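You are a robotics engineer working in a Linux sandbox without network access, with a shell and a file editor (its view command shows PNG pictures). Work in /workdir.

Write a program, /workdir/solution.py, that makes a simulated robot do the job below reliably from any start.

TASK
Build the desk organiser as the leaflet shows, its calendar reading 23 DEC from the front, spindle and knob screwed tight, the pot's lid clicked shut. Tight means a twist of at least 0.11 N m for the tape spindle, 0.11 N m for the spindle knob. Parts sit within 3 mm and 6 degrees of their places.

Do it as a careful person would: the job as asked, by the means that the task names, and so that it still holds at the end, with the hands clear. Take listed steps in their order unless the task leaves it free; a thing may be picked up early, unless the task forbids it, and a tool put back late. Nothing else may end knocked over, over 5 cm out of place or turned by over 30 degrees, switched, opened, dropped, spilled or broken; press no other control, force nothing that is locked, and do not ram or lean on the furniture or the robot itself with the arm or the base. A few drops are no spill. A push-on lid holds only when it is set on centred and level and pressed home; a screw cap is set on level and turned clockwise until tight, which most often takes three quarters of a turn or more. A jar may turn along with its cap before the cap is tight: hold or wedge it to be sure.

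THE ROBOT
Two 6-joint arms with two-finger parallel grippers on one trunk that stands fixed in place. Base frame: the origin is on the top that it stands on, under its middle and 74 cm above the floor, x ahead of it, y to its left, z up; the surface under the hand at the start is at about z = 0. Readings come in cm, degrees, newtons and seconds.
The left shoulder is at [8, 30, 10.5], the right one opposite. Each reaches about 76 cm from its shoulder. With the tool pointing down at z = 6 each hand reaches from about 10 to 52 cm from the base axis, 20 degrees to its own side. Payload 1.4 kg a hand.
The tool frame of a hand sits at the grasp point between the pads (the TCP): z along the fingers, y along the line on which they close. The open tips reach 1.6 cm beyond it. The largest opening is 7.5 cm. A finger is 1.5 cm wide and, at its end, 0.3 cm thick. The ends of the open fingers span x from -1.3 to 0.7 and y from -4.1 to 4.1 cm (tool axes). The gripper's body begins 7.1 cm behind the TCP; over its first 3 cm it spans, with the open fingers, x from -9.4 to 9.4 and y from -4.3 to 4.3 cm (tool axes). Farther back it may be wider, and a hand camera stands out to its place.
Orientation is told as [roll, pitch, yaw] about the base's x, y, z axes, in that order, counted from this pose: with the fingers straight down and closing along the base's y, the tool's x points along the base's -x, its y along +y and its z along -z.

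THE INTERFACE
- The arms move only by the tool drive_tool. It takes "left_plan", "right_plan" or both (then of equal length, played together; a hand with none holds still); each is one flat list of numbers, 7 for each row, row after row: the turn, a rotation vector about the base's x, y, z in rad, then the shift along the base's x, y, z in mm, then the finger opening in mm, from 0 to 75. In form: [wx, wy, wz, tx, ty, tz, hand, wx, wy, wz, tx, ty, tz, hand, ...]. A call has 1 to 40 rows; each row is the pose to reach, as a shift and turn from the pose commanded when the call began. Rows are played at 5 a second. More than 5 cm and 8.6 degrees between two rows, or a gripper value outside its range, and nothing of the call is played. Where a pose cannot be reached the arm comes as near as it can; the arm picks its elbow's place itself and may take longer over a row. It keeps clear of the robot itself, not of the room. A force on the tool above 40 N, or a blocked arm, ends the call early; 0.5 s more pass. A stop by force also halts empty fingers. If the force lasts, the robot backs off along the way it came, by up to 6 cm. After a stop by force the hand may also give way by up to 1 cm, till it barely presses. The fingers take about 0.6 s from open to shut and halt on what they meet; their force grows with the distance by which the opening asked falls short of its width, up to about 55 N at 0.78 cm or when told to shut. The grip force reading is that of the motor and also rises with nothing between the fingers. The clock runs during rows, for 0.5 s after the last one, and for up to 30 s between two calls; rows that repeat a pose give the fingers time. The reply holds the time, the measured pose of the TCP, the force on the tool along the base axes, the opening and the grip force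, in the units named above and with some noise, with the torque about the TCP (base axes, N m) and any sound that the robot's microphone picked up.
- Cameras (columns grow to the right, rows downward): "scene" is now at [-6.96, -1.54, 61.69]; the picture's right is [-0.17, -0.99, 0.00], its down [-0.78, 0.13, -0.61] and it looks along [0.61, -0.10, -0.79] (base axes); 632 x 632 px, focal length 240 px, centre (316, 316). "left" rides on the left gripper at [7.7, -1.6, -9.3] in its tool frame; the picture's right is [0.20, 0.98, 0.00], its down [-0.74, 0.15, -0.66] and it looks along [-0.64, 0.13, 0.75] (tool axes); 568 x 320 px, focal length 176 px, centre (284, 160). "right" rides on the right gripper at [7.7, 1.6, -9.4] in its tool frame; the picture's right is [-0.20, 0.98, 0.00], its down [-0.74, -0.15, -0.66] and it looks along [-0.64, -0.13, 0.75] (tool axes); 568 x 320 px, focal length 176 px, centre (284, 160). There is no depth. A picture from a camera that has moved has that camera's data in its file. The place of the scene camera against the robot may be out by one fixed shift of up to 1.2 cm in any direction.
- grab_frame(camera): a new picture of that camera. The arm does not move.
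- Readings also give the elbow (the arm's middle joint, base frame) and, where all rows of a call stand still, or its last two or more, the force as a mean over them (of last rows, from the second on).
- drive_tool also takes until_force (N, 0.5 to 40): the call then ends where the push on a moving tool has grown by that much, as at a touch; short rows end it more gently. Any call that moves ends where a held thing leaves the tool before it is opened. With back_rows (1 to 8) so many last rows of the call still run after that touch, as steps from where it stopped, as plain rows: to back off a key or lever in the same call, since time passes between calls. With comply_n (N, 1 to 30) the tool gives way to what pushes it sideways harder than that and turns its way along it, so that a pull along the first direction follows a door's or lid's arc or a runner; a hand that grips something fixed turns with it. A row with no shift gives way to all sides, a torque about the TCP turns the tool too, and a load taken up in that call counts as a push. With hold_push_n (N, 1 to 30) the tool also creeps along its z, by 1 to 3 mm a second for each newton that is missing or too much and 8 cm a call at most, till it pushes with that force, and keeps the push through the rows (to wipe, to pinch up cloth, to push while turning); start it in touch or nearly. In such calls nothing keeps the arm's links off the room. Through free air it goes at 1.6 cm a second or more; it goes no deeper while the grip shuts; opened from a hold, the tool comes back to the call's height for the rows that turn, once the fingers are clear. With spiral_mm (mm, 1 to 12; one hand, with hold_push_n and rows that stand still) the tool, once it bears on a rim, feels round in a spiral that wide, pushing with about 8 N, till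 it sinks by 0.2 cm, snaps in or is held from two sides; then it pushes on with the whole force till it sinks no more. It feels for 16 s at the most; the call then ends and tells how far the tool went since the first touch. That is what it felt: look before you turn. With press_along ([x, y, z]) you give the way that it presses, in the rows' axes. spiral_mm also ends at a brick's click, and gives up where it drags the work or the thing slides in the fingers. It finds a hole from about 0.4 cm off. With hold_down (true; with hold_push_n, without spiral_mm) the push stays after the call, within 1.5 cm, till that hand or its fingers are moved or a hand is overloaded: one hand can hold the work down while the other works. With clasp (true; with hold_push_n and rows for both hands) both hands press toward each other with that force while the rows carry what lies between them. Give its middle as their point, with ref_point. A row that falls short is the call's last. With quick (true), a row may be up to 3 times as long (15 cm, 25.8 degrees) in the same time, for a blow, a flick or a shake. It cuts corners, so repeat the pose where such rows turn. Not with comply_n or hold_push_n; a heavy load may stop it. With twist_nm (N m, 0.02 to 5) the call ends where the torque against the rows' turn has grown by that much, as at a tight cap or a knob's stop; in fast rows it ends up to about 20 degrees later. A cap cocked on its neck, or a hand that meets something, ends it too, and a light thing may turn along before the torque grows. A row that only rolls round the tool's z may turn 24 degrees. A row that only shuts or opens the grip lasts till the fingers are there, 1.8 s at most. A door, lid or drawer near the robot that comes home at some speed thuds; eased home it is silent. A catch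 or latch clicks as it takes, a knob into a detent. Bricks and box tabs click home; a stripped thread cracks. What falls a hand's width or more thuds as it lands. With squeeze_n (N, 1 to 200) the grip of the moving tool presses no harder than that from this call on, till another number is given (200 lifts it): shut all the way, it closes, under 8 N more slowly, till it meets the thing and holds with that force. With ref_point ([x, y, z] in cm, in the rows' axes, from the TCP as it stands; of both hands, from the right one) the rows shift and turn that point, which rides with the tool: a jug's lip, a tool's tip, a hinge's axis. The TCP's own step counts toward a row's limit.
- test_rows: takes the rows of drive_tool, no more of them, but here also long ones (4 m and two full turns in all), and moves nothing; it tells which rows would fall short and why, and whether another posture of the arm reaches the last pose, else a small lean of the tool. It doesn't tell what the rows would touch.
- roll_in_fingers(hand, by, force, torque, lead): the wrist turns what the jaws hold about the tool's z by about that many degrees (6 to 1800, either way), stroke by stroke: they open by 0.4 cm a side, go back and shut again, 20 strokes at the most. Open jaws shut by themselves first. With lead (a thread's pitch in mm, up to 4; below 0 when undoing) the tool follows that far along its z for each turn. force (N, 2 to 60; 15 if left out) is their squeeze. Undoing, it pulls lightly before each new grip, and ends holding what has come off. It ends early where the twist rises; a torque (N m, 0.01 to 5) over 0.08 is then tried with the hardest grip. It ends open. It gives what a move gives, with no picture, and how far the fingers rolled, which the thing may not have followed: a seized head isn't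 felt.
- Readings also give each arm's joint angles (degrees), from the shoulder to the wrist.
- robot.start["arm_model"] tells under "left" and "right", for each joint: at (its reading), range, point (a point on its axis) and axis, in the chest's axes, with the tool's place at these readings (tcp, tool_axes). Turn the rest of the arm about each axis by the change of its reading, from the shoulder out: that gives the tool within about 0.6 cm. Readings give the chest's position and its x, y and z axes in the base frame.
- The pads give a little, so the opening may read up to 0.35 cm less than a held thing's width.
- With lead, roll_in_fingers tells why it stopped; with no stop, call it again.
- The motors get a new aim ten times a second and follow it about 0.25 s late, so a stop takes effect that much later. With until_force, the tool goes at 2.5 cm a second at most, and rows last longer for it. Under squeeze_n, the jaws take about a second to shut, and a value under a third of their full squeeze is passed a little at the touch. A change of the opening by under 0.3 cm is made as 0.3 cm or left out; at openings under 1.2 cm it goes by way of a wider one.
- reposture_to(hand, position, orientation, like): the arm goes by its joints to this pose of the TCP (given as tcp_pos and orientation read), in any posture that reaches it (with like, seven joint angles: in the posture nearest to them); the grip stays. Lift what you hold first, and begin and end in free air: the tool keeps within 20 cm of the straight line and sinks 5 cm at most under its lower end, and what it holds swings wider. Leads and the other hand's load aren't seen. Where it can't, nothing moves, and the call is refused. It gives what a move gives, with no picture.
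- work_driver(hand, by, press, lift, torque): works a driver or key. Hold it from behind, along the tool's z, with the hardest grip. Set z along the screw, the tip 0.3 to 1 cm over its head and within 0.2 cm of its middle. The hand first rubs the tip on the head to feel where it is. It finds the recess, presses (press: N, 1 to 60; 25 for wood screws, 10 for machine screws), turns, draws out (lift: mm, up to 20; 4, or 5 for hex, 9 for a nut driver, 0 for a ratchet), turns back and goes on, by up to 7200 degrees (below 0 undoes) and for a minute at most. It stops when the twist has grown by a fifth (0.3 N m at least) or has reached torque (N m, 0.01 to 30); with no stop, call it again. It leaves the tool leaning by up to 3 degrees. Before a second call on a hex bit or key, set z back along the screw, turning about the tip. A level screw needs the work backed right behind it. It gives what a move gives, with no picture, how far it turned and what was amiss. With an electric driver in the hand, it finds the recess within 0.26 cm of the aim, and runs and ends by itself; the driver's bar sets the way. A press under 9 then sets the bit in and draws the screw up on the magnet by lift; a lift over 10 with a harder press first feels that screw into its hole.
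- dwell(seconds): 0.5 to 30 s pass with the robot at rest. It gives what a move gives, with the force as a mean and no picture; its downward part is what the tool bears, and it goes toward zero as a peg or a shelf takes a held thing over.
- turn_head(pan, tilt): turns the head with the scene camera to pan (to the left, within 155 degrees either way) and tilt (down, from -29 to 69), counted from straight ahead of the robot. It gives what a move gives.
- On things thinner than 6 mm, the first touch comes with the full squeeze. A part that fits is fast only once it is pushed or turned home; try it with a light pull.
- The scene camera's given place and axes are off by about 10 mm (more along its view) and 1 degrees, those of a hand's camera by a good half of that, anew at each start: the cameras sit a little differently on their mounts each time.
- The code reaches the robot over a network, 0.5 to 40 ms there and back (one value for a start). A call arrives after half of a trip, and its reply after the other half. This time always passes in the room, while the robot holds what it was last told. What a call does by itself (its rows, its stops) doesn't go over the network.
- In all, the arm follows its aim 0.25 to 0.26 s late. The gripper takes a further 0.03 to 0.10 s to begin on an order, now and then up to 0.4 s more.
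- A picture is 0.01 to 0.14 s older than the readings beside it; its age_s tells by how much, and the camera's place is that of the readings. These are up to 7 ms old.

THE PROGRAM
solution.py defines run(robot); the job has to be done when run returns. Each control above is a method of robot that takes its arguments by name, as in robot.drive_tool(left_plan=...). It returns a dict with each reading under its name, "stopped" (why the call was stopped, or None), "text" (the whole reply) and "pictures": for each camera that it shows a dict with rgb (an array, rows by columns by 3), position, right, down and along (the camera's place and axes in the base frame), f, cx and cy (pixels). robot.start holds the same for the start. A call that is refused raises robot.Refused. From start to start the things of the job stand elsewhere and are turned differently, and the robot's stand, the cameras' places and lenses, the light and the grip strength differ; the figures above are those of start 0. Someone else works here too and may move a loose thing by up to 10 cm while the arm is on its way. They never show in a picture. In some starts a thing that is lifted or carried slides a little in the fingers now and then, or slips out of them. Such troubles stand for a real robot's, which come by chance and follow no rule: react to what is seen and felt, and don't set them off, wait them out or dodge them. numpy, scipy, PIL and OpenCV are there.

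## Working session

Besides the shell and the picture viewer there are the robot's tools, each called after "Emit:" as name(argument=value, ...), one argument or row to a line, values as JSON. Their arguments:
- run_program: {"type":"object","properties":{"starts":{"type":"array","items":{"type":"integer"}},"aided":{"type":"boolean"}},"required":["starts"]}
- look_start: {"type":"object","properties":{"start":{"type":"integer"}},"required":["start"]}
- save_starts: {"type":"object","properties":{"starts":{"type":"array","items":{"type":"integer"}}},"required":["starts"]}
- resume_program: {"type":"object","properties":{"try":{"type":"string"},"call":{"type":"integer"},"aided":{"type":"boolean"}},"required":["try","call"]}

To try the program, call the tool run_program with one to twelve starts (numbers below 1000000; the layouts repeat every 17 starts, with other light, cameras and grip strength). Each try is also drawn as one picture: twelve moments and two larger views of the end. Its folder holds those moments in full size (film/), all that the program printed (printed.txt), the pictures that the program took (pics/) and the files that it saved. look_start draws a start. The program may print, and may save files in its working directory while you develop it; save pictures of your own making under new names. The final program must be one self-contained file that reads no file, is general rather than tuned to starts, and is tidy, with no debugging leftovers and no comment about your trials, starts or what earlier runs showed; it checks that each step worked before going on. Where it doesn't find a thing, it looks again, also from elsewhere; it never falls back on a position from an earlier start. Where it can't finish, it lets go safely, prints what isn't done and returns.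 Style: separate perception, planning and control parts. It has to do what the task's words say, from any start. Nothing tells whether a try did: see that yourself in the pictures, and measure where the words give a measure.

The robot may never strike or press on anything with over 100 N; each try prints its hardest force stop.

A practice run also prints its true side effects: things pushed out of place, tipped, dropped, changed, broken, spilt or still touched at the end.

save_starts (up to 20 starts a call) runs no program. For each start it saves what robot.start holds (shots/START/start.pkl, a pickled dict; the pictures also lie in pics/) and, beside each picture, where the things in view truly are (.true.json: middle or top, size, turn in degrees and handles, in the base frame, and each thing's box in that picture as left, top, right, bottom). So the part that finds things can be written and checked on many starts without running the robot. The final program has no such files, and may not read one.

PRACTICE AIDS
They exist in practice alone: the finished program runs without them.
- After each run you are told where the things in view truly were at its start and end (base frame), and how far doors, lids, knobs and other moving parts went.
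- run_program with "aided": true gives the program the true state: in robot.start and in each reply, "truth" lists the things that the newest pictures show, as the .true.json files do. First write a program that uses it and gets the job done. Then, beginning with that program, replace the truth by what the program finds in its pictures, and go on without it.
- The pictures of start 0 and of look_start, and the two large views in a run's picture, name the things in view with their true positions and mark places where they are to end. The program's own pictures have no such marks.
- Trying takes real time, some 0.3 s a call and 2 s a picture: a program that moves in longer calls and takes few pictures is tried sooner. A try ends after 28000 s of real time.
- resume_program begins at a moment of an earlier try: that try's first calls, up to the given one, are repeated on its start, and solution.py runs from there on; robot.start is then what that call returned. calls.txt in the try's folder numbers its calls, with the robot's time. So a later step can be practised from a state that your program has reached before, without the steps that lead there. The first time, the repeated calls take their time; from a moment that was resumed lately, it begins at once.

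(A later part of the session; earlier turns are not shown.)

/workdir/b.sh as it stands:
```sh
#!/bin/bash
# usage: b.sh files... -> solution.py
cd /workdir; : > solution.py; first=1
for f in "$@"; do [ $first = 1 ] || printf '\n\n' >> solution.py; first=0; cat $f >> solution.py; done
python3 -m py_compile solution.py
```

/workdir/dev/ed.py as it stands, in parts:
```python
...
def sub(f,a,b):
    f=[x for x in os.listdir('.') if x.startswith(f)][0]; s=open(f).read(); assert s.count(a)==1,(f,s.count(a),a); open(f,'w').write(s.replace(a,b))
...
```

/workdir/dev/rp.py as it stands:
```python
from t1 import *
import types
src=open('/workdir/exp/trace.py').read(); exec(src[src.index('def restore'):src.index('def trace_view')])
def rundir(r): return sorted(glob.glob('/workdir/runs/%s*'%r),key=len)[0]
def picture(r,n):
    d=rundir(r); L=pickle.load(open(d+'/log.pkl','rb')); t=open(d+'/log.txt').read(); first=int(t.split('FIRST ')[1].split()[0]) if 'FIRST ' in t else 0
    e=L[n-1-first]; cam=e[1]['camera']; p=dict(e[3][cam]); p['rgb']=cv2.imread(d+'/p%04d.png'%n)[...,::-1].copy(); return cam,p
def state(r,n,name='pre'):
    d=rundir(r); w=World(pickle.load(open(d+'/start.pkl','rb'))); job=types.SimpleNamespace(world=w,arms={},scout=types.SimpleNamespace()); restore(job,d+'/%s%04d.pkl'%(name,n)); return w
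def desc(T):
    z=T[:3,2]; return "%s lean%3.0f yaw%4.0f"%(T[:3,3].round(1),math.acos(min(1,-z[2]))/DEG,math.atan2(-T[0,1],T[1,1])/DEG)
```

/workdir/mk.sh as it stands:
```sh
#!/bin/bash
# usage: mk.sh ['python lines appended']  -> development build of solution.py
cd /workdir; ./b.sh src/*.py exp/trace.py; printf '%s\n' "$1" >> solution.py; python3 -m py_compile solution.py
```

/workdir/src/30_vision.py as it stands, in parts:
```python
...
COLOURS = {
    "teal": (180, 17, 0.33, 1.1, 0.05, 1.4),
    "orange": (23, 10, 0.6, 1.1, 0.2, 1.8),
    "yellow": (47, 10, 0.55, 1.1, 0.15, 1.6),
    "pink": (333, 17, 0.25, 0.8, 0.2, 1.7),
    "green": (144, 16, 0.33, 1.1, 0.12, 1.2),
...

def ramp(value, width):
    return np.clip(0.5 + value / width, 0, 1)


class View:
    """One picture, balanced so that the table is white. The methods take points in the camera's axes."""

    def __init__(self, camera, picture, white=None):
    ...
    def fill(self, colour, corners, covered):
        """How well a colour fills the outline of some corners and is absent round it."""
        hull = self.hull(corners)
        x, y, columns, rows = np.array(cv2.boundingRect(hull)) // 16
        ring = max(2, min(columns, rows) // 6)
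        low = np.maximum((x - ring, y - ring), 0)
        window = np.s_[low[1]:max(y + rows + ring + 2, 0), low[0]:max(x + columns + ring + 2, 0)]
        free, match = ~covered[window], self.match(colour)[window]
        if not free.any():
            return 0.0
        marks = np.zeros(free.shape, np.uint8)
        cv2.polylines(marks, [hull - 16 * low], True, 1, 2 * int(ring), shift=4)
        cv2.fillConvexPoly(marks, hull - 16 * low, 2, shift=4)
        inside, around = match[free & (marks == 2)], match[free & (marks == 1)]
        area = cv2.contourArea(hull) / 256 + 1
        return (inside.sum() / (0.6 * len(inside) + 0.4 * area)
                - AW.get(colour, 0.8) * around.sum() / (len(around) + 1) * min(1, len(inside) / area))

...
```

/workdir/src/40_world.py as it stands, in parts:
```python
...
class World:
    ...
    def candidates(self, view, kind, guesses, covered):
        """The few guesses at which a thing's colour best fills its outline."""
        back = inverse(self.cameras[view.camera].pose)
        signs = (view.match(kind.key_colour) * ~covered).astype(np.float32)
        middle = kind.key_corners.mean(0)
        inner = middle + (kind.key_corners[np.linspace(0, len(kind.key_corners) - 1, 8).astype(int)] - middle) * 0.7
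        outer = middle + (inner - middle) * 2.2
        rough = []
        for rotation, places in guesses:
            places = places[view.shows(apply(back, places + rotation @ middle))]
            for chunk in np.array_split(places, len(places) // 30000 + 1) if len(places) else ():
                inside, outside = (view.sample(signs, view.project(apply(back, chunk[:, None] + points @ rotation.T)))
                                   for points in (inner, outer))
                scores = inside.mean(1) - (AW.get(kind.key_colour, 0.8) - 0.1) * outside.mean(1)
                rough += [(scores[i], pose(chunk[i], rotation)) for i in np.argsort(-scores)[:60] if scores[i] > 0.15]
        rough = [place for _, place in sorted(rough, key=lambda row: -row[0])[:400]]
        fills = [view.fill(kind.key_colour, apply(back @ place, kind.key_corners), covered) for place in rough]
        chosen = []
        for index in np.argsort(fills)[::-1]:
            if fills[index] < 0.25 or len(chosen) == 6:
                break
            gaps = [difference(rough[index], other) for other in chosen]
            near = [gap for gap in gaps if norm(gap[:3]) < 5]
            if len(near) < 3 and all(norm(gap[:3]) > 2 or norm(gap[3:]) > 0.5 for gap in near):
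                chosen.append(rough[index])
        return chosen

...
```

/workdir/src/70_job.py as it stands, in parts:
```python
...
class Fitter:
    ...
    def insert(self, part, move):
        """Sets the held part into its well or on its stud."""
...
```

```bash
cd /workdir; cat src/70_job.py
```

```text
# ---------------------------------------------------------------------------
# Control: looking round, and handling the parts
# ---------------------------------------------------------------------------

SCREW_SQUEEZE, RUN_DOWN_TWIST, PROOF_TWIST = 32, 0.15, 0.19
MOST_STROKES = 30


class Scout:
    """Takes the pictures. One arm works at a time, while the other waits aside."""

    def __init__(self, robot, world, arms):
        self.robot, self.world, self.arms = robot, world, arms
        self.busy = None

    def use(self, side):
        if self.busy not in (None, side):
            self.arms[self.busy].park()
        self.busy = side
        return self.arms.get(side)

    def take(self, camera, things=None):
        return self.world.see(camera, self.robot.grab_frame(camera=camera)["pictures"][camera], things)

    def look(self, camera):
        view = self.take(camera)
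        if self.world.missing():
            self.world.search(view)
        trace_view(self.world, view)
        return view

    def overlook(self):
        self.use(None)
        self.world.search(self.look("scene"))

    def begin(self):
        """Gets the arms out of the way, takes stock of the table, and lets each hand find its bearings."""
        for side, arm in self.arms.items():
            arm.move(hand_pose(np.r_[arm.hand.pose[:2, 3], 15], 0, 6 * DEG))
            arm.park()
            self.take(side)
        self.overlook()
        for side, arm in self.arms.items():
            self.visit(self.world.base, arm.chain.foot * (1, 0.8, 0) + (22, 0, 2), [], [side])

    def visit(self, thing, target, earlier, sides=SIDES):
        """Looks at a point from close by with an empty hand, and from elsewhere than before."""
        sides = [side for side in sides if not self.world.load_of(self.world.hands[side])]
        side, joints = plan_view(self.world, thing, target, earlier, self.busy, sides)
        trace("view", thing.name, target, side)
        thing.searched += 3.0 * (np.linalg.norm(self.world.ground - target, axis=1) < 6)
        if side is None:
            earlier.append(target)
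            return
        self.use(side).travel(joints, WIDEST)
        self.look(side)
        earlier.append(self.world.cameras[side].pose[:3, 3])

    def watch(self, side, part):
        """Looks how the held part sits in the fingers. A divider shows the hand's camera little but its edge."""
        part.loosen(part.play(inverse(part.local), 0.05, 0.01, 0.3, 1.0))
        if part.kind.slots:
            view = self.take("scene", [self.world.base, part])
            trace_view(self.world, view)
            trace("scene", part.seen == self.world.looks, self.world.base.seen == self.world.looks, difference(part.held, part.local) / [1, 1, 1, DEG, DEG, DEG], seat_error(self.world, part)[0])
        self.look(side)
        trace("held", part.seen == self.world.looks, self.world.base.seen == self.world.looks, difference(part.held, part.local) / [1, 1, 1, DEG, DEG, DEG], seat_error(self.world, part)[0])

    def examine(self, part):
        """Measures a part anew, from several sides."""
        part.unsettle()
        earlier = []
        while part.known and len(earlier) < 3:
            self.visit(part, part.pose[:3, 3], earlier)
        self.locate(part)

    def locate(self, part):
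        """Looks round until the things have been made out, this part above all."""
        world, earlier = self.world, collections.defaultdict(list)
        for _ in range(24):
            thing, target = next_sight(world, part, self.busy)
            if thing is None:
                return
            self.visit(thing, target, earlier[thing])
            if len(earlier[thing]) % 3 == 0:
                thing.doubted()
                if not thing.known:
                    self.overlook()
        if not (world.base.known and part.known and part.sure and part.legible):
            raise Setback(f"the {part.name if world.base.known else 'base'} was not found")


class Seating:
    """Brings a held part down into its seat by feel. It goes in by one corner, which is slid to the
    well's wall before the rest is let down. Where it meets a rim, it is rubbed into the opening."""

    def __init__(self, scout, part, move, tipping, direction):
        self.scout, self.world, self.arm = scout, scout.world, scout.arms[move.side]
        self.part, self.spin, self.bite = part, move.spin, tipping.bite
        self.toward = np.r_[direction, 0.0]
        self.inset = -self.toward * np.r_[tipping.inset, 0]
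        self.tilt = rot(np.cross(Z, self.toward * np.r_[tipping.lean, 0] * DEG))
        corners = apply(self.spin, part.shape.corners)
        self.corner = corners[(corners @ self.tilt[2]).argmin()]

    def place(self, height, shift=0 * Z, tilt=UPRIGHT):
        """The part's pose with its leading corner at a height over the seat."""
        return seat_pose(self.world, self.part) @ shifted(turned(self.spin, tilt, self.corner), shift + height * Z)

    def over_opening(self, height):
        along = self.tilt @ Z * [1, 1, 0] * max(height - self.part.kind.entry - 0.5, 0)
        return self.place(height, self.inset + along, self.tilt)

    def tool(self, place):
        return place @ inverse(self.part.local)

    def merit(self, space):
        """How much room the joints and the gripper have on the way in; zero where there is too little."""
        entry, hand = self.part.kind.entry, self.arm.hand
        places = [self.over_opening(entry + 2.0), self.over_opening(entry + 0.2), self.place(entry + 0.2, 0 * Z, self.tilt)]
        joints = hand.joints_for(self.tool(np.array(places)))
        gaps = space.gaps(joints, loaded_body(hand.opening, self.part, self.part.local)).min(0)
        margin = hand.chain.margin(joints).min()
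        if margin < DEG or gaps.min() < 0.05:
            return 0.0
        return min(margin / (6 * DEG), 1) * np.minimum(gaps + 0.3, 1).prod()

    def height(self):
        """How far the part's lowest point has yet to go."""
        local = inverse(seat_pose(self.world, self.part)) @ self.part.pose
        return apply(local, self.part.shape.corners)[:, 2].min() - self.corner[2]

    def lower(self, place, aim, enough, speed, sweep):
        """Lowers the part through the poses that place gives for its heights; tells whether it got far enough."""
        axes = self.world.base.pose[:3, :3]
        self.arm.glide(self.tool(place(aim)), speed)
        trace("probe", enough, np.r_[seat_error(self.world, self.part)[0][:2], self.height()])
        for side in (1, -1):
            if self.height() > enough:
                lightly = self.tool(place(max(aim, self.height() - 0.25)))
                self.arm.rub(lightly, sweep * axes[:, 1], side * 0.2 * axes[:, 0])
                self.arm.glide(self.tool(place(aim)), speed)
                trace("rubbed", np.r_[seat_error(self.world, self.part)[0][:2], self.height()])
        return self.height() <= enough

    def attempt(self, push):
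        """One try from above; push is how far the corner is aimed beyond the wall."""
        arm, part, entry, proud = self.arm, self.part, self.part.kind.entry, self.part.kind.proud
        trace("lead", self.toward)
        arm.move(self.tool(self.over_opening(entry + 0.5)), 0.8)
        self.scout.watch(arm.side, part)
        arm.settle(self.tool(self.over_opening(entry + 0.4)), 0.07, apply(part.local, self.corner[2] * Z), 0.3)
        depth, enough = max(entry - 0.6, proud - 0.15), max(entry - 0.55 * self.bite, proud + 0.2)
        down = self.lower(self.over_opening, depth, enough, 0.15, 0.35)
        if down and self.toward.any():
            arm.glide(self.tool(self.place(depth, push * self.toward, self.tilt)), 0.2)
            arm.glide(self.tool(self.place(depth, push * self.toward)), 0.15)
            trace("slid", np.r_[seat_error(self.world, self.part)[0][:2], self.height()])
        home = proud + np.clip(entry - proud - 0.3, 0.25, 0.35)
        if down and (depth > proud or self.toward.any()):
            down = self.lower(self.place, proud - 0.15, home - 0.05, 0.3, 0.25)
        arm.hand.strain()
        self.scout.watch(arm.side, part)
        trace("down", down, np.r_[seat_error(self.world, self.part)[0][:2], self.height()])
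        if down and seat_error(self.world, part)[0][2] < home + 0.03:
            return True
        part.loosen(part.play(inverse(part.local), 0.12, 0.01, 0.3, 1.5))
        arm.move(shifted(arm.hand.pose, (entry + 0.3 - self.height()) * Z), 0.5)
        return False


class Fitter:
    """Picks parts up, puts them down and fastens them, and checks each of these steps."""

    def __init__(self, world, scout):
        self.world, self.scout = world, scout
        self.outlooks = []

    def grip(self, part, move):
        arm, planned = self.scout.use(move.side), part.pose
        tool = planned @ move.grasp
        lift = way_out_length(part, planned, tool) * way_out(tool)
        arm.travel(arm.hand.joints_for(shifted(tool, lift)), move.opening)
        scene = {thing: thing.pose[:3, 3] for thing in self.world.known()}
        self.scout.look(arm.side)
        shift = difference(planned, part.pose)
        trace("pick", part.name, "seen", part.seen == self.world.looks, shift[:3], shift[3:] / DEG)
        if norm(shift[3:]) > 15 * DEG or any(not t.known or norm(t.pose[:3, 3] - at) > 1.2 for t, at in scene.items()):
            raise Setback("something has moved")
        screened = self.world.hidden_share(arm.side, arm.hand.pose, planned[:3, 3], move.opening, part) > 0.6
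        if part.seen < self.world.looks - screened:
            part.sure = False
            raise Setback(f"the {part.name} was not made out")
        tool = part.pose @ move.grasp
        arm.settle(shifted(tool, lift), 0.3)
        arm.move(shifted(tool, 0.1 * Z), 1.0)
        arm.settle(tool, 0.15)
        arm.grip(part.kind.squeeze)
        trace("gripped", arm.hand.opening, move.width)
        if not -0.5 < arm.hand.opening - move.width < 0.3:
            arm.withdraw(part, move.opening)
            part.unsettle()
            raise Setback(f"the fingers missed the {part.name}")
        return arm

    def pick(self, part, move):
        arm = self.grip(part, move)
        self.world.grasped(part, arm.hand, move.grasp)
        trace("grasped", setattr(part, "held", part.local))
        arm.snapped = False
        arm.move(shifted(arm.hand.pose, 2.5 * Z), 0.8)

    def carry(self, part, move, goal):
        """Brings the held part to a pose in the air; the plan must still hold when it is there."""
        arm = self.scout.use(move.side)
        arm.travel(arm.hand.joints_for(goal @ inverse(part.local)))
        scene = {thing: thing.pose[:3, 3] for thing in self.world.known() if thing is not part}
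        self.scout.watch(arm.side, part)
        if self.world.base.misses:
            self.scout.look("scene")
        if self.world.base.misses or any(not thing.known or norm(thing.pose[:3, 3] - at) > 1.2 for thing, at in scene.items()):
            raise Setback("something has moved")
        slide = difference(move.grasp, inverse(part.local))
        if norm(slide[:3]) > 0.45 or norm(slide[3:]) > 6 * DEG:
            raise Setback(f"the {part.name} has slid in the fingers")
        return arm

    def let_go(self, arm, part, opening, seated=False):
        arm.ease()
        if seated:
            self.world.lodge(part)
        else:
            part.detach()
            part.loosen(part.play(np.eye(4), 0.08, 0.08, 1.0, 1.0))
        arm.withdraw(part, opening)
        self.scout.look(arm.side)
        part.sure = part.seen == self.world.looks
        trace("released", part.sure, seat_error(self.world, part)[0], seat_error(self.world, part)[1] / DEG)

    def set_down(self, part, move):
        arm = self.carry(part, move, shifted(move.spot, 2 * Z))
        arm.move(shifted(move.spot, 0.4 * Z) @ inverse(part.local), 0.8)
        arm.glide(shifted(move.spot, -0.1 * Z) @ inverse(part.local), 0.2)
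        self.let_go(arm, part, move.opening)

    def put_back(self, part):
        """Returns a held part to where it was taken; failing that, lowers it where it is."""
        side = next(side for side in SIDES if self.world.hands[side] is part.holder)
        move = Move(side, inverse(part.local), part.held_width, part.held_width + 2 * PICK_GAP, None, part.origin)
        try:
            self.set_down(part, move)
        except Setback:
            if part.holder:
                arm, height = self.scout.arms[side], apply(part.pose, part.shape.corners)[:, 2].min()
                arm.glide(shifted(arm.hand.pose, -height * Z), 0.5, arm.FREE_LEAN, until_force=12)
                self.let_go(arm, part, move.opening)

    def seatings(self, part, move):
        """The ways to bring the held part into its seat, the roomiest first."""
        space, tipping = Space(self.world, move.side, part, alone=True), part.kind.tipping
        ways = [Seating(self.scout, part, move, tipping, direction) for direction in tipping.directions]
        merits = np.array([way.merit(space) / (1 + rank / 6) for rank, way in enumerate(ways)])
        trace("merits", merits)
        return [ways[i] for i in np.argsort(-merits)[:3] if merits[i]] or [Seating(self.scout, part, move, LEVEL, (0, 0))]

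    def insert(self, part, move):
        """Sets the held part into its well or on its stud."""
        ways, above = self.seatings(part, move), part.kind.entry + 2.0
        arm = self.carry(part, move, ways[0].over_opening(above))
        for way, push in zip(itertools.cycle(ways), (0.3, 0.4, 0.3, 0.6)):
            if way.attempt(push):
                return arm
        arm.move(way.tool(way.over_opening(above)), 0.8)
        raise Setback(f"the {part.name} did not go in")

    def stroke(self, arm, part, grasp, proof):
        """Turns the gripped part clockwise; tells whether the twist rose, and how far it went."""
        before, path = arm.hand.pose, screw_stroke(self.world, arm.side, part, grasp, -1)
        if proof:
            free = arm.play(path[:13], 3.0, 4 * DEG, twist_nm=PROOF_TWIST)
        else:
            free = arm.play(path, 3.0, 8 * DEG, twist_nm=RUN_DOWN_TWIST)
        angle = -yaw_of(arm.hand.pose @ inverse(before)) % (2 * math.pi)
        angle = angle if angle < 300 * DEG else 0.0
        part.local = shifted(part.local, -PITCH * angle / (2 * math.pi) * Z)
        part.loosen(doubt(0.01, 0.04, 0.1, 0))
        self.world.base.loosen(doubt(0.1, 0, 0, 0.6))
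        trace("turned", angle / DEG, free, arm.hand.joints[5] / DEG)
        return not free

    def run_down(self, arm, part, move):
        """Turns the gripped part down its stud, stroke by stroke, and proves it with a harder twist."""
        grasp, proof = inverse(part.pose) @ arm.hand.pose, False
        self.world.lodge(part)
        for _ in range(MOST_STROKES):
            stiff = self.stroke(arm, part, grasp, proof)
            if proof and stiff:
                part.fastened = True
                return
            grasp, proof, arm.opening = move.grasp, stiff, move.opening
            back = screw_stroke(self.world, arm.side, part, grasp, 1)
            arm.play(back[:14] if proof else back, 4.0, 24 * DEG, pause=True, quick=True)
            arm.relax()
            self.scout.look(arm.side)
            trace("stroke", part.seen == self.world.looks, seat_error(self.world, part)[0], self.world.base.pose[:3, 3], yaw_of(self.world.base.pose) / DEG)
            arm.grip(SCREW_SQUEEZE)
            if abs(arm.hand.opening - move.width) > 0.4:
                part.unsettle()
                raise Setback(f"the {part.name} is not on its stud")

    def screw(self, arm, part, move):
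        arm.ease()
        try:
            self.run_down(arm, part, move)
        finally:
            arm.withdraw(part, move.opening)
            self.scout.look(arm.side)
        trace("screwed", part.seen == self.world.looks, seat_error(self.world, part)[0], seat_error(self.world, part)[1] / DEG)

    def click(self, arm, part, move):
        """Presses the gripped lid down until it is heard to snap home."""
        arm.grip(FIRM)
        for depth in (2.5, 4.0):
            if not arm.snapped:
                arm.press(arm.hand.pose, depth, 32)
        part.fastened = arm.snapped
        self.let_go(arm, part, move.opening, True)

    def reconsider(self, part):
        """With no move in sight: empties the hand, and looks anew at the part and at its seat."""
        if part.holder:
            self.put_back(part)
        for place in (part.pose, seat_pose(self.world, part)):
            self.scout.visit(self.world.base, place[:3, 3], self.outlooks)

    def perform(self, part, move):
        fasten = self.screw if part.kind.fastening == "screw" else self.click
        if part.seated:
            return fasten(self.grip(part, move), part, move)
        if not part.holder:
            self.pick(part, move)
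        if move.spot is not None:
            self.set_down(part, move)
        elif part.kind.fastening:
            fasten(self.insert(part, move), part, move)
        else:
            self.let_go(self.insert(part, move), part, move.width + 2 * RELEASE_GAP, True)

    def advance(self, part):
        """Takes the part one step nearer to being in its seat and fast."""
        world = self.world
        self.scout.locate(part)
        world.review(part)
        if not (part.holder or part.seated) and norm(seat_error(world, part)[0]) < 1.5:
            self.scout.examine(part)
            world.review(part)
        if part.done:
            return
        move = plan_move(world, part)
        if move is None:
            self.reconsider(part)
            raise Setback(f"there is no way to take the {part.name} to its place")
        trace_move(self, part, move)
        try:
            self.perform(part, move)
        except Setback:
            part.failures.append(world.hands[move.side].pose)
            raise


# ---------------------------------------------------------------------------
# The job
# ---------------------------------------------------------------------------

ROUNDS_A_PART = 12


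class Job:
    def __init__(self, robot):
        self.world = World(robot.start)
        self.arms = {side: Arm(robot, self.world, side) for side in SIDES}
        self.scout = Scout(robot, self.world, self.arms)
        self.fitter = Fitter(self.world, self.scout)
        self.parts = [self.world.things[kind.name] for kind in PARTS]
        self.rounds, self.trouble = collections.Counter(), "it did not stay in its place"

    def next_part(self):
        """The part in hand, else the first one in the leaflet's order that is not done."""
        return min((part for part in self.parts if not part.done), key=lambda part: not part.holder, default=None)

    def review(self):
        for part in self.parts:
            if part.known and part.seated:
                self.world.review(part)

    def work_on(self, part):
        """One round of work on a part. After a setback the next round begins from what is then known."""
        self.rounds[part] += 1
        if self.rounds[part] > ROUNDS_A_PART:
            raise Setback(f"the {part.name} could not be fitted ({self.trouble})")
        try:
            self.fitter.advance(part)
        except Setback as setback:
            self.trouble = setback
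            trace("SETBACK", setback)
        self.review()

    def inspect(self):
        """Looks over the organiser once more, and checks each part's seat."""
        earlier = []
        for x in (-10, 0, 10):
            self.scout.visit(self.world.base, apply(self.world.base.pose, (x, 0, 4)), earlier)
        self.review()
        trace("final", *[(part.name, part.seen > self.world.looks - 3, seat_error(self.world, part)[0], round(seat_error(self.world, part)[1] / DEG, 1)) for part in self.parts])

    def assemble(self):
        while part := self.next_part():
            self.work_on(part)
            if not self.next_part():
                self.inspect()

    def finish(self):
        """Empties the hands and takes them away."""
        for part in self.parts:
            if part.holder:
                self.fitter.put_back(part)
        self.scout.use(None)


def run(robot):
    job = Job(robot)
    for stage in ((job.scout.begin, job.assemble), (job.finish,)):
        try:
            for step in stage:
                step()
        except (Setback, robot.Refused) as trouble:
            print(f"Stopped: {trouble}.")
    undone = [part.name for part in job.parts if not part.done]
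    print(f"Not done: {', '.join(undone)}." if undone else "The organiser is built.")
```

```bash
cd /workdir/dev; cat ed.py; cat sp.py; cat rl.py; cat bs2.py
```

```text
import os
os.chdir('/workdir/src')
def sub(f,a,b):
    f=[x for x in os.listdir('.') if x.startswith(f)][0]; s=open(f).read(); assert s.count(a)==1,(f,s.count(a),a); open(f,'w').write(s.replace(a,b))
def cut(f,a,b,new):
    f=[x for x in os.listdir('.') if x.startswith(f)][0]; s=open(f).read(); assert s.count(a)==1,(f,s.count(a),a); i=s.index(a); j=s.index(b,i+1) if b else len(s); open(f,'w').write(s[:i]+new+s[j:])
from rp import *
# rank of the true spindle among the candidates, for some weights of the surround
R=collections.defaultdict(list)
for run in sys.argv[1:]:
    d=rundir(run); S=sorted(glob.glob(d+'/snap*.pkl'))
    N=int(S[0][-8:-4]); k=0
    for f in sorted(glob.glob(d+'/pre*.pkl')):
        n=int(f[-8:-4])
        if n>N or k>4: break
        if n<7: continue
        w=state(run,n); cam,p=picture(run,n); t=w.things['spindle']; t.placed=False; t.strayed=False; t.last_seen=None; v=w.see(cam,p)
        if n==7: w.search(v); t.placed=False
        r=state(run,N,'snap'); true=w.things['tray'].pose@inverse(r.things['tray'].pose)@r.things['spindle'].pose
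        P=inverse(w.cameras[cam].pose)@true; pts=apply(P,t.shape.corners)
        if not v.shows(pts).all() or hidden(pts,w.blockers(v,t)).mean()>.3 or v.focal/P[2,3]<3.5: continue
        k+=1; cov=w.cover(v,t)
        for a in (0.8,1.1,1.5):
            AW['metal']=a; pl=w.candidates(v,t.kind,w.guesses(t)[0],cov); dist=[norm((x-true)[:3,3]) for x in pl]
            R[cam=='scene',a].append(min(dist+[9])<1.2)
for k in sorted(R): print(k,len(R[k]),sum(R[k]))
from rp import *
import json
# rl.py : replays the survey and the first looks of the left arm at the dividers
def replay(run):
    d=rundir(run); w=World(pickle.load(open(d+'/start.pkl','rb'))); L=pickle.load(open(d+'/log.pkl','rb')); txt=open(d+'/log.txt').read()
    M=[(int(l.split()[2]),l) for l in txt.split('\n') if l.startswith('MOVE')]; first=M[0][0]; div=[n for n,l in M if 'divider' in l][0]; out=''; k=0
    J=json.load(open('../shots/%s/pics/000_scene.true.json'%run.split('start')[1])); J=J if isinstance(J,list) else J['things']
    def err(t):
        c=[x for x in J if x['name'].endswith(t.name.split()[-1])]; return min(((t.pose[:3,3]-x['centre'])[:2] for x in c),key=norm).round(1)
    for n,e in enumerate(L,1):
        if e[0]=='drive_tool': w.read(e[2],None,()); continue
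        if first<n<=div: continue
        cam,p=picture(run,n); t=w.things['teal divider']; before=inverse(w.hands['left'].pose)@t.pose; own=t.pose
        v=w.see(cam,p)
        if n>=7 and n<=first and w.missing(): w.search(v); w.search(v) if n==7 else 0
        if n==first: out+=' spindle %s'%w.things['spindle'].known+' base%s div%s'%(err(w.base),err(t))
        if n>div:
            out+=' | pick: rel %s own %.1f seen %s div%s'%((inverse(w.hands['left'].pose)@t.pose-before)[:3,3].round(1),norm((t.pose-own)[:3,3]),[x.name[0] for x in w.things.values() if x.seen==w.looks and x.fixture],err(t)); break
    print(run,out,flush=True)
for r in sys.argv[1:]: replay(r)
from rp import *
# the whole first search in each run's first scene picture, compared with the run's own later estimate
for d in sorted(glob.glob('/workdir/runs/01[3-6]_start*')):
    run=d.split('/')[-1]
    try: w=state(run,7); cam,p=picture(run,7)
    except Exception as e: continue
    if cam!='scene': continue
    t0=time.time(); v=w.see(cam,p); w.search(v); w.search(v); dt=time.time()-t0
    S=sorted(glob.glob(d+'/snap*.pkl'))
    if not S: continue
    r=state(run,int(S[0][-8:-4]),'snap'); out=[]
    for n,t in w.things.items():
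        if not t.known: out.append(n+':missing')
        elif r.things[n].known:
            e=norm((t.pose-r.things[n].pose)[:3,3])
            if e>2.5 and n!='leaflet': out.append('%s:%.0f'%(n,e))
    print(run,'%.0fs'%dt,'base yaw diff %.0f'%(wrap(yaw_of(w.base.pose)-yaw_of(r.base.pose))/DEG),out,flush=True)
```

```bash
cd /workdir/dev; cat > /tmp/e.py <<'E'
import sys; sys.path.insert(0,'/workdir/dev')
from ed import *
sub('30','''}


AW = {}


def ramp''','''}
# How much a colour round an outline speaks against it. Grey metal is easily confused with the table.
SURROUND = dict.fromkeys(list(COLOURS) + ["print"], 0.8) | {"metal": 1.5}


def ramp''')
sub('30','AW.get(colour, 0.8)','SURROUND[colour]')
sub('40','AW.get(kind.key_colour, 0.8)','SURROUND[kind.key_colour]')
E
python3 /tmp/e.py; cd /workdir; ./mk.sh; cd dev; cat rp.py; sed -i "s#'/workdir/runs/01\[3-6\]_start\*'#'/workdir/runs/'+sys.argv[1]+'_start*'#" bs2.py; OMP_NUM_THREADS=1 python3 bs2.py 020
```

```text
from t1 import *
import types
src=open('/workdir/exp/trace.py').read(); exec(src[src.index('def restore'):src.index('def trace_view')])
def rundir(r): return sorted(glob.glob('/workdir/runs/%s*'%r),key=len)[0]
def picture(r,n):
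    d=rundir(r); L=pickle.load(open(d+'/log.pkl','rb')); t=open(d+'/log.txt').read(); first=int(t.split('FIRST ')[1].split()[0]) if 'FIRST ' in t else 0
    e=L[n-1-first]; cam=e[1]['camera']; p=dict(e[3][cam]); p['rgb']=cv2.imread(d+'/p%04d.png'%n)[...,::-1].copy(); return cam,p
def state(r,n,name='pre'):
    d=rundir(r); w=World(pickle.load(open(d+'/start.pkl','rb'))); job=types.SimpleNamespace(world=w,arms={},scout=types.SimpleNamespace()); restore(job,d+'/%s%04d.pkl'%(name,n)); return w
def desc(T):
    z=T[:3,2]; return "%s lean%3.0f yaw%4.0f"%(T[:3,3].round(1),math.acos(min(1,-z[2]))/DEG,math.atan2(-T[0,1],T[1,1])/DEG)
020_start34 4s base yaw diff 0 ['pink roll:missing', 'blue roll:missing', 'knob:missing']
020_start37 5s base yaw diff -0 ['pink roll:missing', 'knob:missing', 'orange cup:missing']
020_start38 5s base yaw diff 1 ['blue roll:missing', 'teal cup:missing']
020_start39 5s base yaw diff 2 ['tray:3', 'spindle:missing', 'pink roll:missing', 'green roll:3', 'blue roll:3', 'knob:missing', 'orange divider:3', 'pot:3', 'lid:3', 'teal cup:missing', 'orange cup:3', 'yellow cup:3']
020_start40 5s base yaw diff -1 ['blue roll:missing', 'teal cup:missing']
020_start43 5s base yaw diff -1 ['green roll:missing', 'blue roll:missing', 'orange cup:missing']
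020_start44 5s base yaw diff 1 ['blue roll:missing']
020_start48 5s base yaw diff 0 ['pink roll:missing', 'blue roll:missing', 'knob:missing']
020_start52 5s base yaw diff 1 ['knob:missing', 'orange cup:missing']
020_start54 5s base yaw diff -2 ['rack:3', 'pink roll:missing', 'teal divider:3', 'orange divider:3', 'yellow divider:3', 'white divider:3', 'teal cube:3', 'orange cube:3', 'month bar:3', 'orange cup:missing']
020_start58 5s base yaw diff 1 ['pink roll:missing', 'green roll:missing', 'blue roll:missing', 'knob:33']
020_start69 5s base yaw diff 0 ['green roll:missing', 'orange cup:missing']
```

```bash
cd /workdir; cp -r src src_c7; ./mk.sh 'CLOCK=260; MAXSET=14'
```

```text
(no output)
```

Emit:
run_program(
  starts=[75],
)

```text
start 75: the program ran to its end; ended at 268 s after 102 calls; force stops 0; side effects: none; picture: runs/022_start75/film.png
truly, at the start (base frame, cm): organiser base middle [26.2, -15.9, 1.5], turned -96.0 degrees; letter divider middle [29.3, 32.0, 2.9], turned -90.0 degrees; letter divider middle [18.1, 32.0, 3.7], turned -90.0 degrees; letter divider middle [34.9, 32.0, 4.4], turned -90.0 degrees; letter divider middle [23.7, 32.0, 5.2], turned -90.0 degrees; pencil cup middle [32.4, -48.0, 5.3], turned 90.0 degrees; pencil cup middle [32.5, -40.0, 3.8], turned 90.0 degrees; date cube middle [42.6, 25.0, 1.8], turned 57.0 degrees; date cube middle [26.0, 19.0, 3.4], turned 0.0 degrees; month bar middle [18.5, 19.0, 3.1], turned -90.0 degrees; clip pot middle [24.7, -38.7, 2.4], turned 90.0 degrees; tape roll middle [19.1, -65.7, 0.8], turned -166.0 degrees; tape roll middle [29.1, -65.8, 0.8], turned 123.0 degrees; tape roll middle [16.0, -46.6, 1.6], turned -177.0 degrees; clip pot lid middle [24.6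, -44.9, 2.1], turned 90.0 degrees; tape spindle middle [24.6, -51.1, 3.8], turned 90.0 degrees
truly, at the end (base frame, cm): organiser base middle [26.0, -16.1, 1.5], turned -97.0 degrees; letter divider middle [29.3, 32.0, 2.9], turned -90.0 degrees; letter divider middle [18.1, 32.0, 3.7], turned -90.0 degrees; letter divider middle [34.9, 32.0, 4.4], turned -90.0 degrees; letter divider middle [23.7, 32.0, 5.2], turned -90.0 degrees; pencil cup middle [32.1, -57.1, 5.3], turned 89.0 degrees; pencil cup middle [17.0, -38.3, 4.6], turned -50.0 degrees; pencil cup middle [32.5, -40.0, 3.8], turned 90.0 degrees; date cube middle [42.6, 25.0, 1.8], turned 57.0 degrees; date cube middle [26.0, 19.0, 3.4], turned 0.0 degrees; month bar middle [18.5, 19.0, 3.1], turned -90.0 degrees; clip pot middle [24.7, -38.7, 2.4], turned 90.0 degrees; tape roll middle [19.1, -65.7, 0.8], turned -166.0 degrees; tape roll middle [29.1, -65.8, 0.8], turned 123.0 degrees; tape roll middle [16.0, -46.6, 1.6], turned -177.0 degrees; clip pot lid middle [24.6, -44.9, 2.1], turned 90.0 degrees
calls 102 t 268 rubs 0; DEVSTOP
```

```bash
cd /workdir; grep -v "^   >" runs/022_start75/log.txt | cut -c1-200 | head -70; ./mk.sh 'CLOCK=2800; MAXSET=14'
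```

```text
  look 7 scene spindle?, pink roll:missing, green roll:missing, blue roll:missing, knob:missing, teal divider?, orange divider?, yellow divider?, white divider?, teal cube?:illegible, orange cube?:ill
  view base [28. 24.  2.] left
  look 9 left spindle?, pink roll:missing, green roll:missing, blue roll:missing, knob:missing, yellow divider?, orange cube:illegible, month bar?:illegible, pot:missing:illegible, lid?, teal cup?:ill
  view base [ 28. -24.   2.] right
  look 12 right spindle?, pink roll:missing, green roll:missing, blue roll:missing, knob:missing, yellow divider?, month bar?:illegible, pot:missing:illegible, lid?, teal cup?:illegible, orange cup?:i
  view yellow cup [ 33.08 -39.78   3.8 ] right
  look 14 right spindle?, pink roll:missing, blue roll:missing, knob:missing, yellow divider?, month bar?:illegible, pot:missing:illegible, lid?, orange cup?:illegible
  view lid [ 24.98 -44.72   2.05] right
  look 16 right blue roll:missing, yellow divider?, month bar?:illegible, pot:illegible, orange cup?:illegible
  view orange cup [ 17.1  -38.09   4.55] right
  look 18 right yellow divider?, month bar?:illegible
  view month bar [17.93 19.28  3.1 ] right
  look 20 right yellow divider?
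  view yellow divider [17.32 32.26  3.65] left
  look 23 left 
MOVE call 23 cpu 9 spindle right [ 24.9 -51.    4.6] lean0 yaw-140 -> [ 21.4 -27.9   5.8] lean0 yaw34 seat
  look 26 right 
  pick spindle seen True [ 0.1   0.02 -0.02] [ 0.03 -0.14  0.  ]
  settle [ 0.04 -0.14  0.01] [-0.04  0.06  0.2 ]
  settle [ 0.01 -0.13  0.01] [ 0.08  0.07 -0.23]
  gripped 2.48 2.6
  grasped None
  merits [0.74]
  look 31 right 
  held True True [ 0.01  0.    0.03  0.06 -0.03 -0.  ] [-0.08 -0.12  3.15]
  lead [0. 0. 0.]
  look 33 right 
  held True True [ 0.02  0.01  0.05 -0.06 -0.02  0.  ] [-0.04 -0.02  1.59]
  settle [ 0.02 -0.05 -0.19] [ 0.3   0.12 -0.01]
  settle [-0.06 -0.01 -0.01] [ 0.13  0.06 -0.02]
  probe 0.8 [0.   0.02 0.63]
  look 36 right 
  held True True [ 0.03  0.01  0.07 -0.2   0.04 -0.  ] [ 0.02 -0.03  0.64]
  down True [ 0.02 -0.03  0.64]
  turned 4.82 True -20.75
  look 39 right 
  stroke True [ 0.01 -0.01  0.63] [ 26.33 -15.76   0.  ] -95.66
  turned 105.15 True -17.12
  look 43 right 
  stroke True [ 0.02 -0.02  0.6 ] [ 26.3  -15.73   0.  ] -95.63
  turned 104.87 True -16.89
  look 47 right 
  stroke True [ 0.02 -0.02  0.59] [ 26.3  -15.76   0.  ] -95.74
  turned 104.78 True -17.3
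  look 51 right 
  stroke True [ 0.02 -0.02  0.55] [ 26.28 -15.76   0.  ] -95.79
  turned 105.1 True -17.28
  look 55 right 
  stroke True [ 0.02 -0.02  0.53] [ 26.23 -15.75   0.  ] -95.9
  turned 100.01 True -21.02
  look 59 right 
  stroke True [ 0.02 -0.02  0.5 ] [ 26.21 -15.76   0.01] -95.99
  turned 99.82 True -21.12
  look 63 right 
  stroke True [ 0.02 -0.02  0.47] [ 26.19 -15.78   0.01] -96.0
  turned 100.03 True -21.2
  look 67 right 
  stroke True [ 0.02 -0.02  0.43] [ 26.17 -15.78   0.01] -96.11
  turned 100.06 True -21.32
  look 71 right 
  stroke True [ 0.02 -0.02  0.41] [ 26.13 -15.81   0.01] -96.23
  turned 100.1 True -21.23
  look 75 right 
  stroke True [ 0.02 -0.02  0.39] [ 26.13 -15.8    0.01] -96.2
  turned 99.93 True -21.22
  look 79 right 
  stroke True [ 0.02 -0.02  0.36] [ 26.1  -15.81   0.01] -96.18
  turned 100.08 True -20.95
  look 83 right 
  stroke True [ 0.02 -0.02  0.32] [ 26.1  -15.83   0.01] -96.25
```

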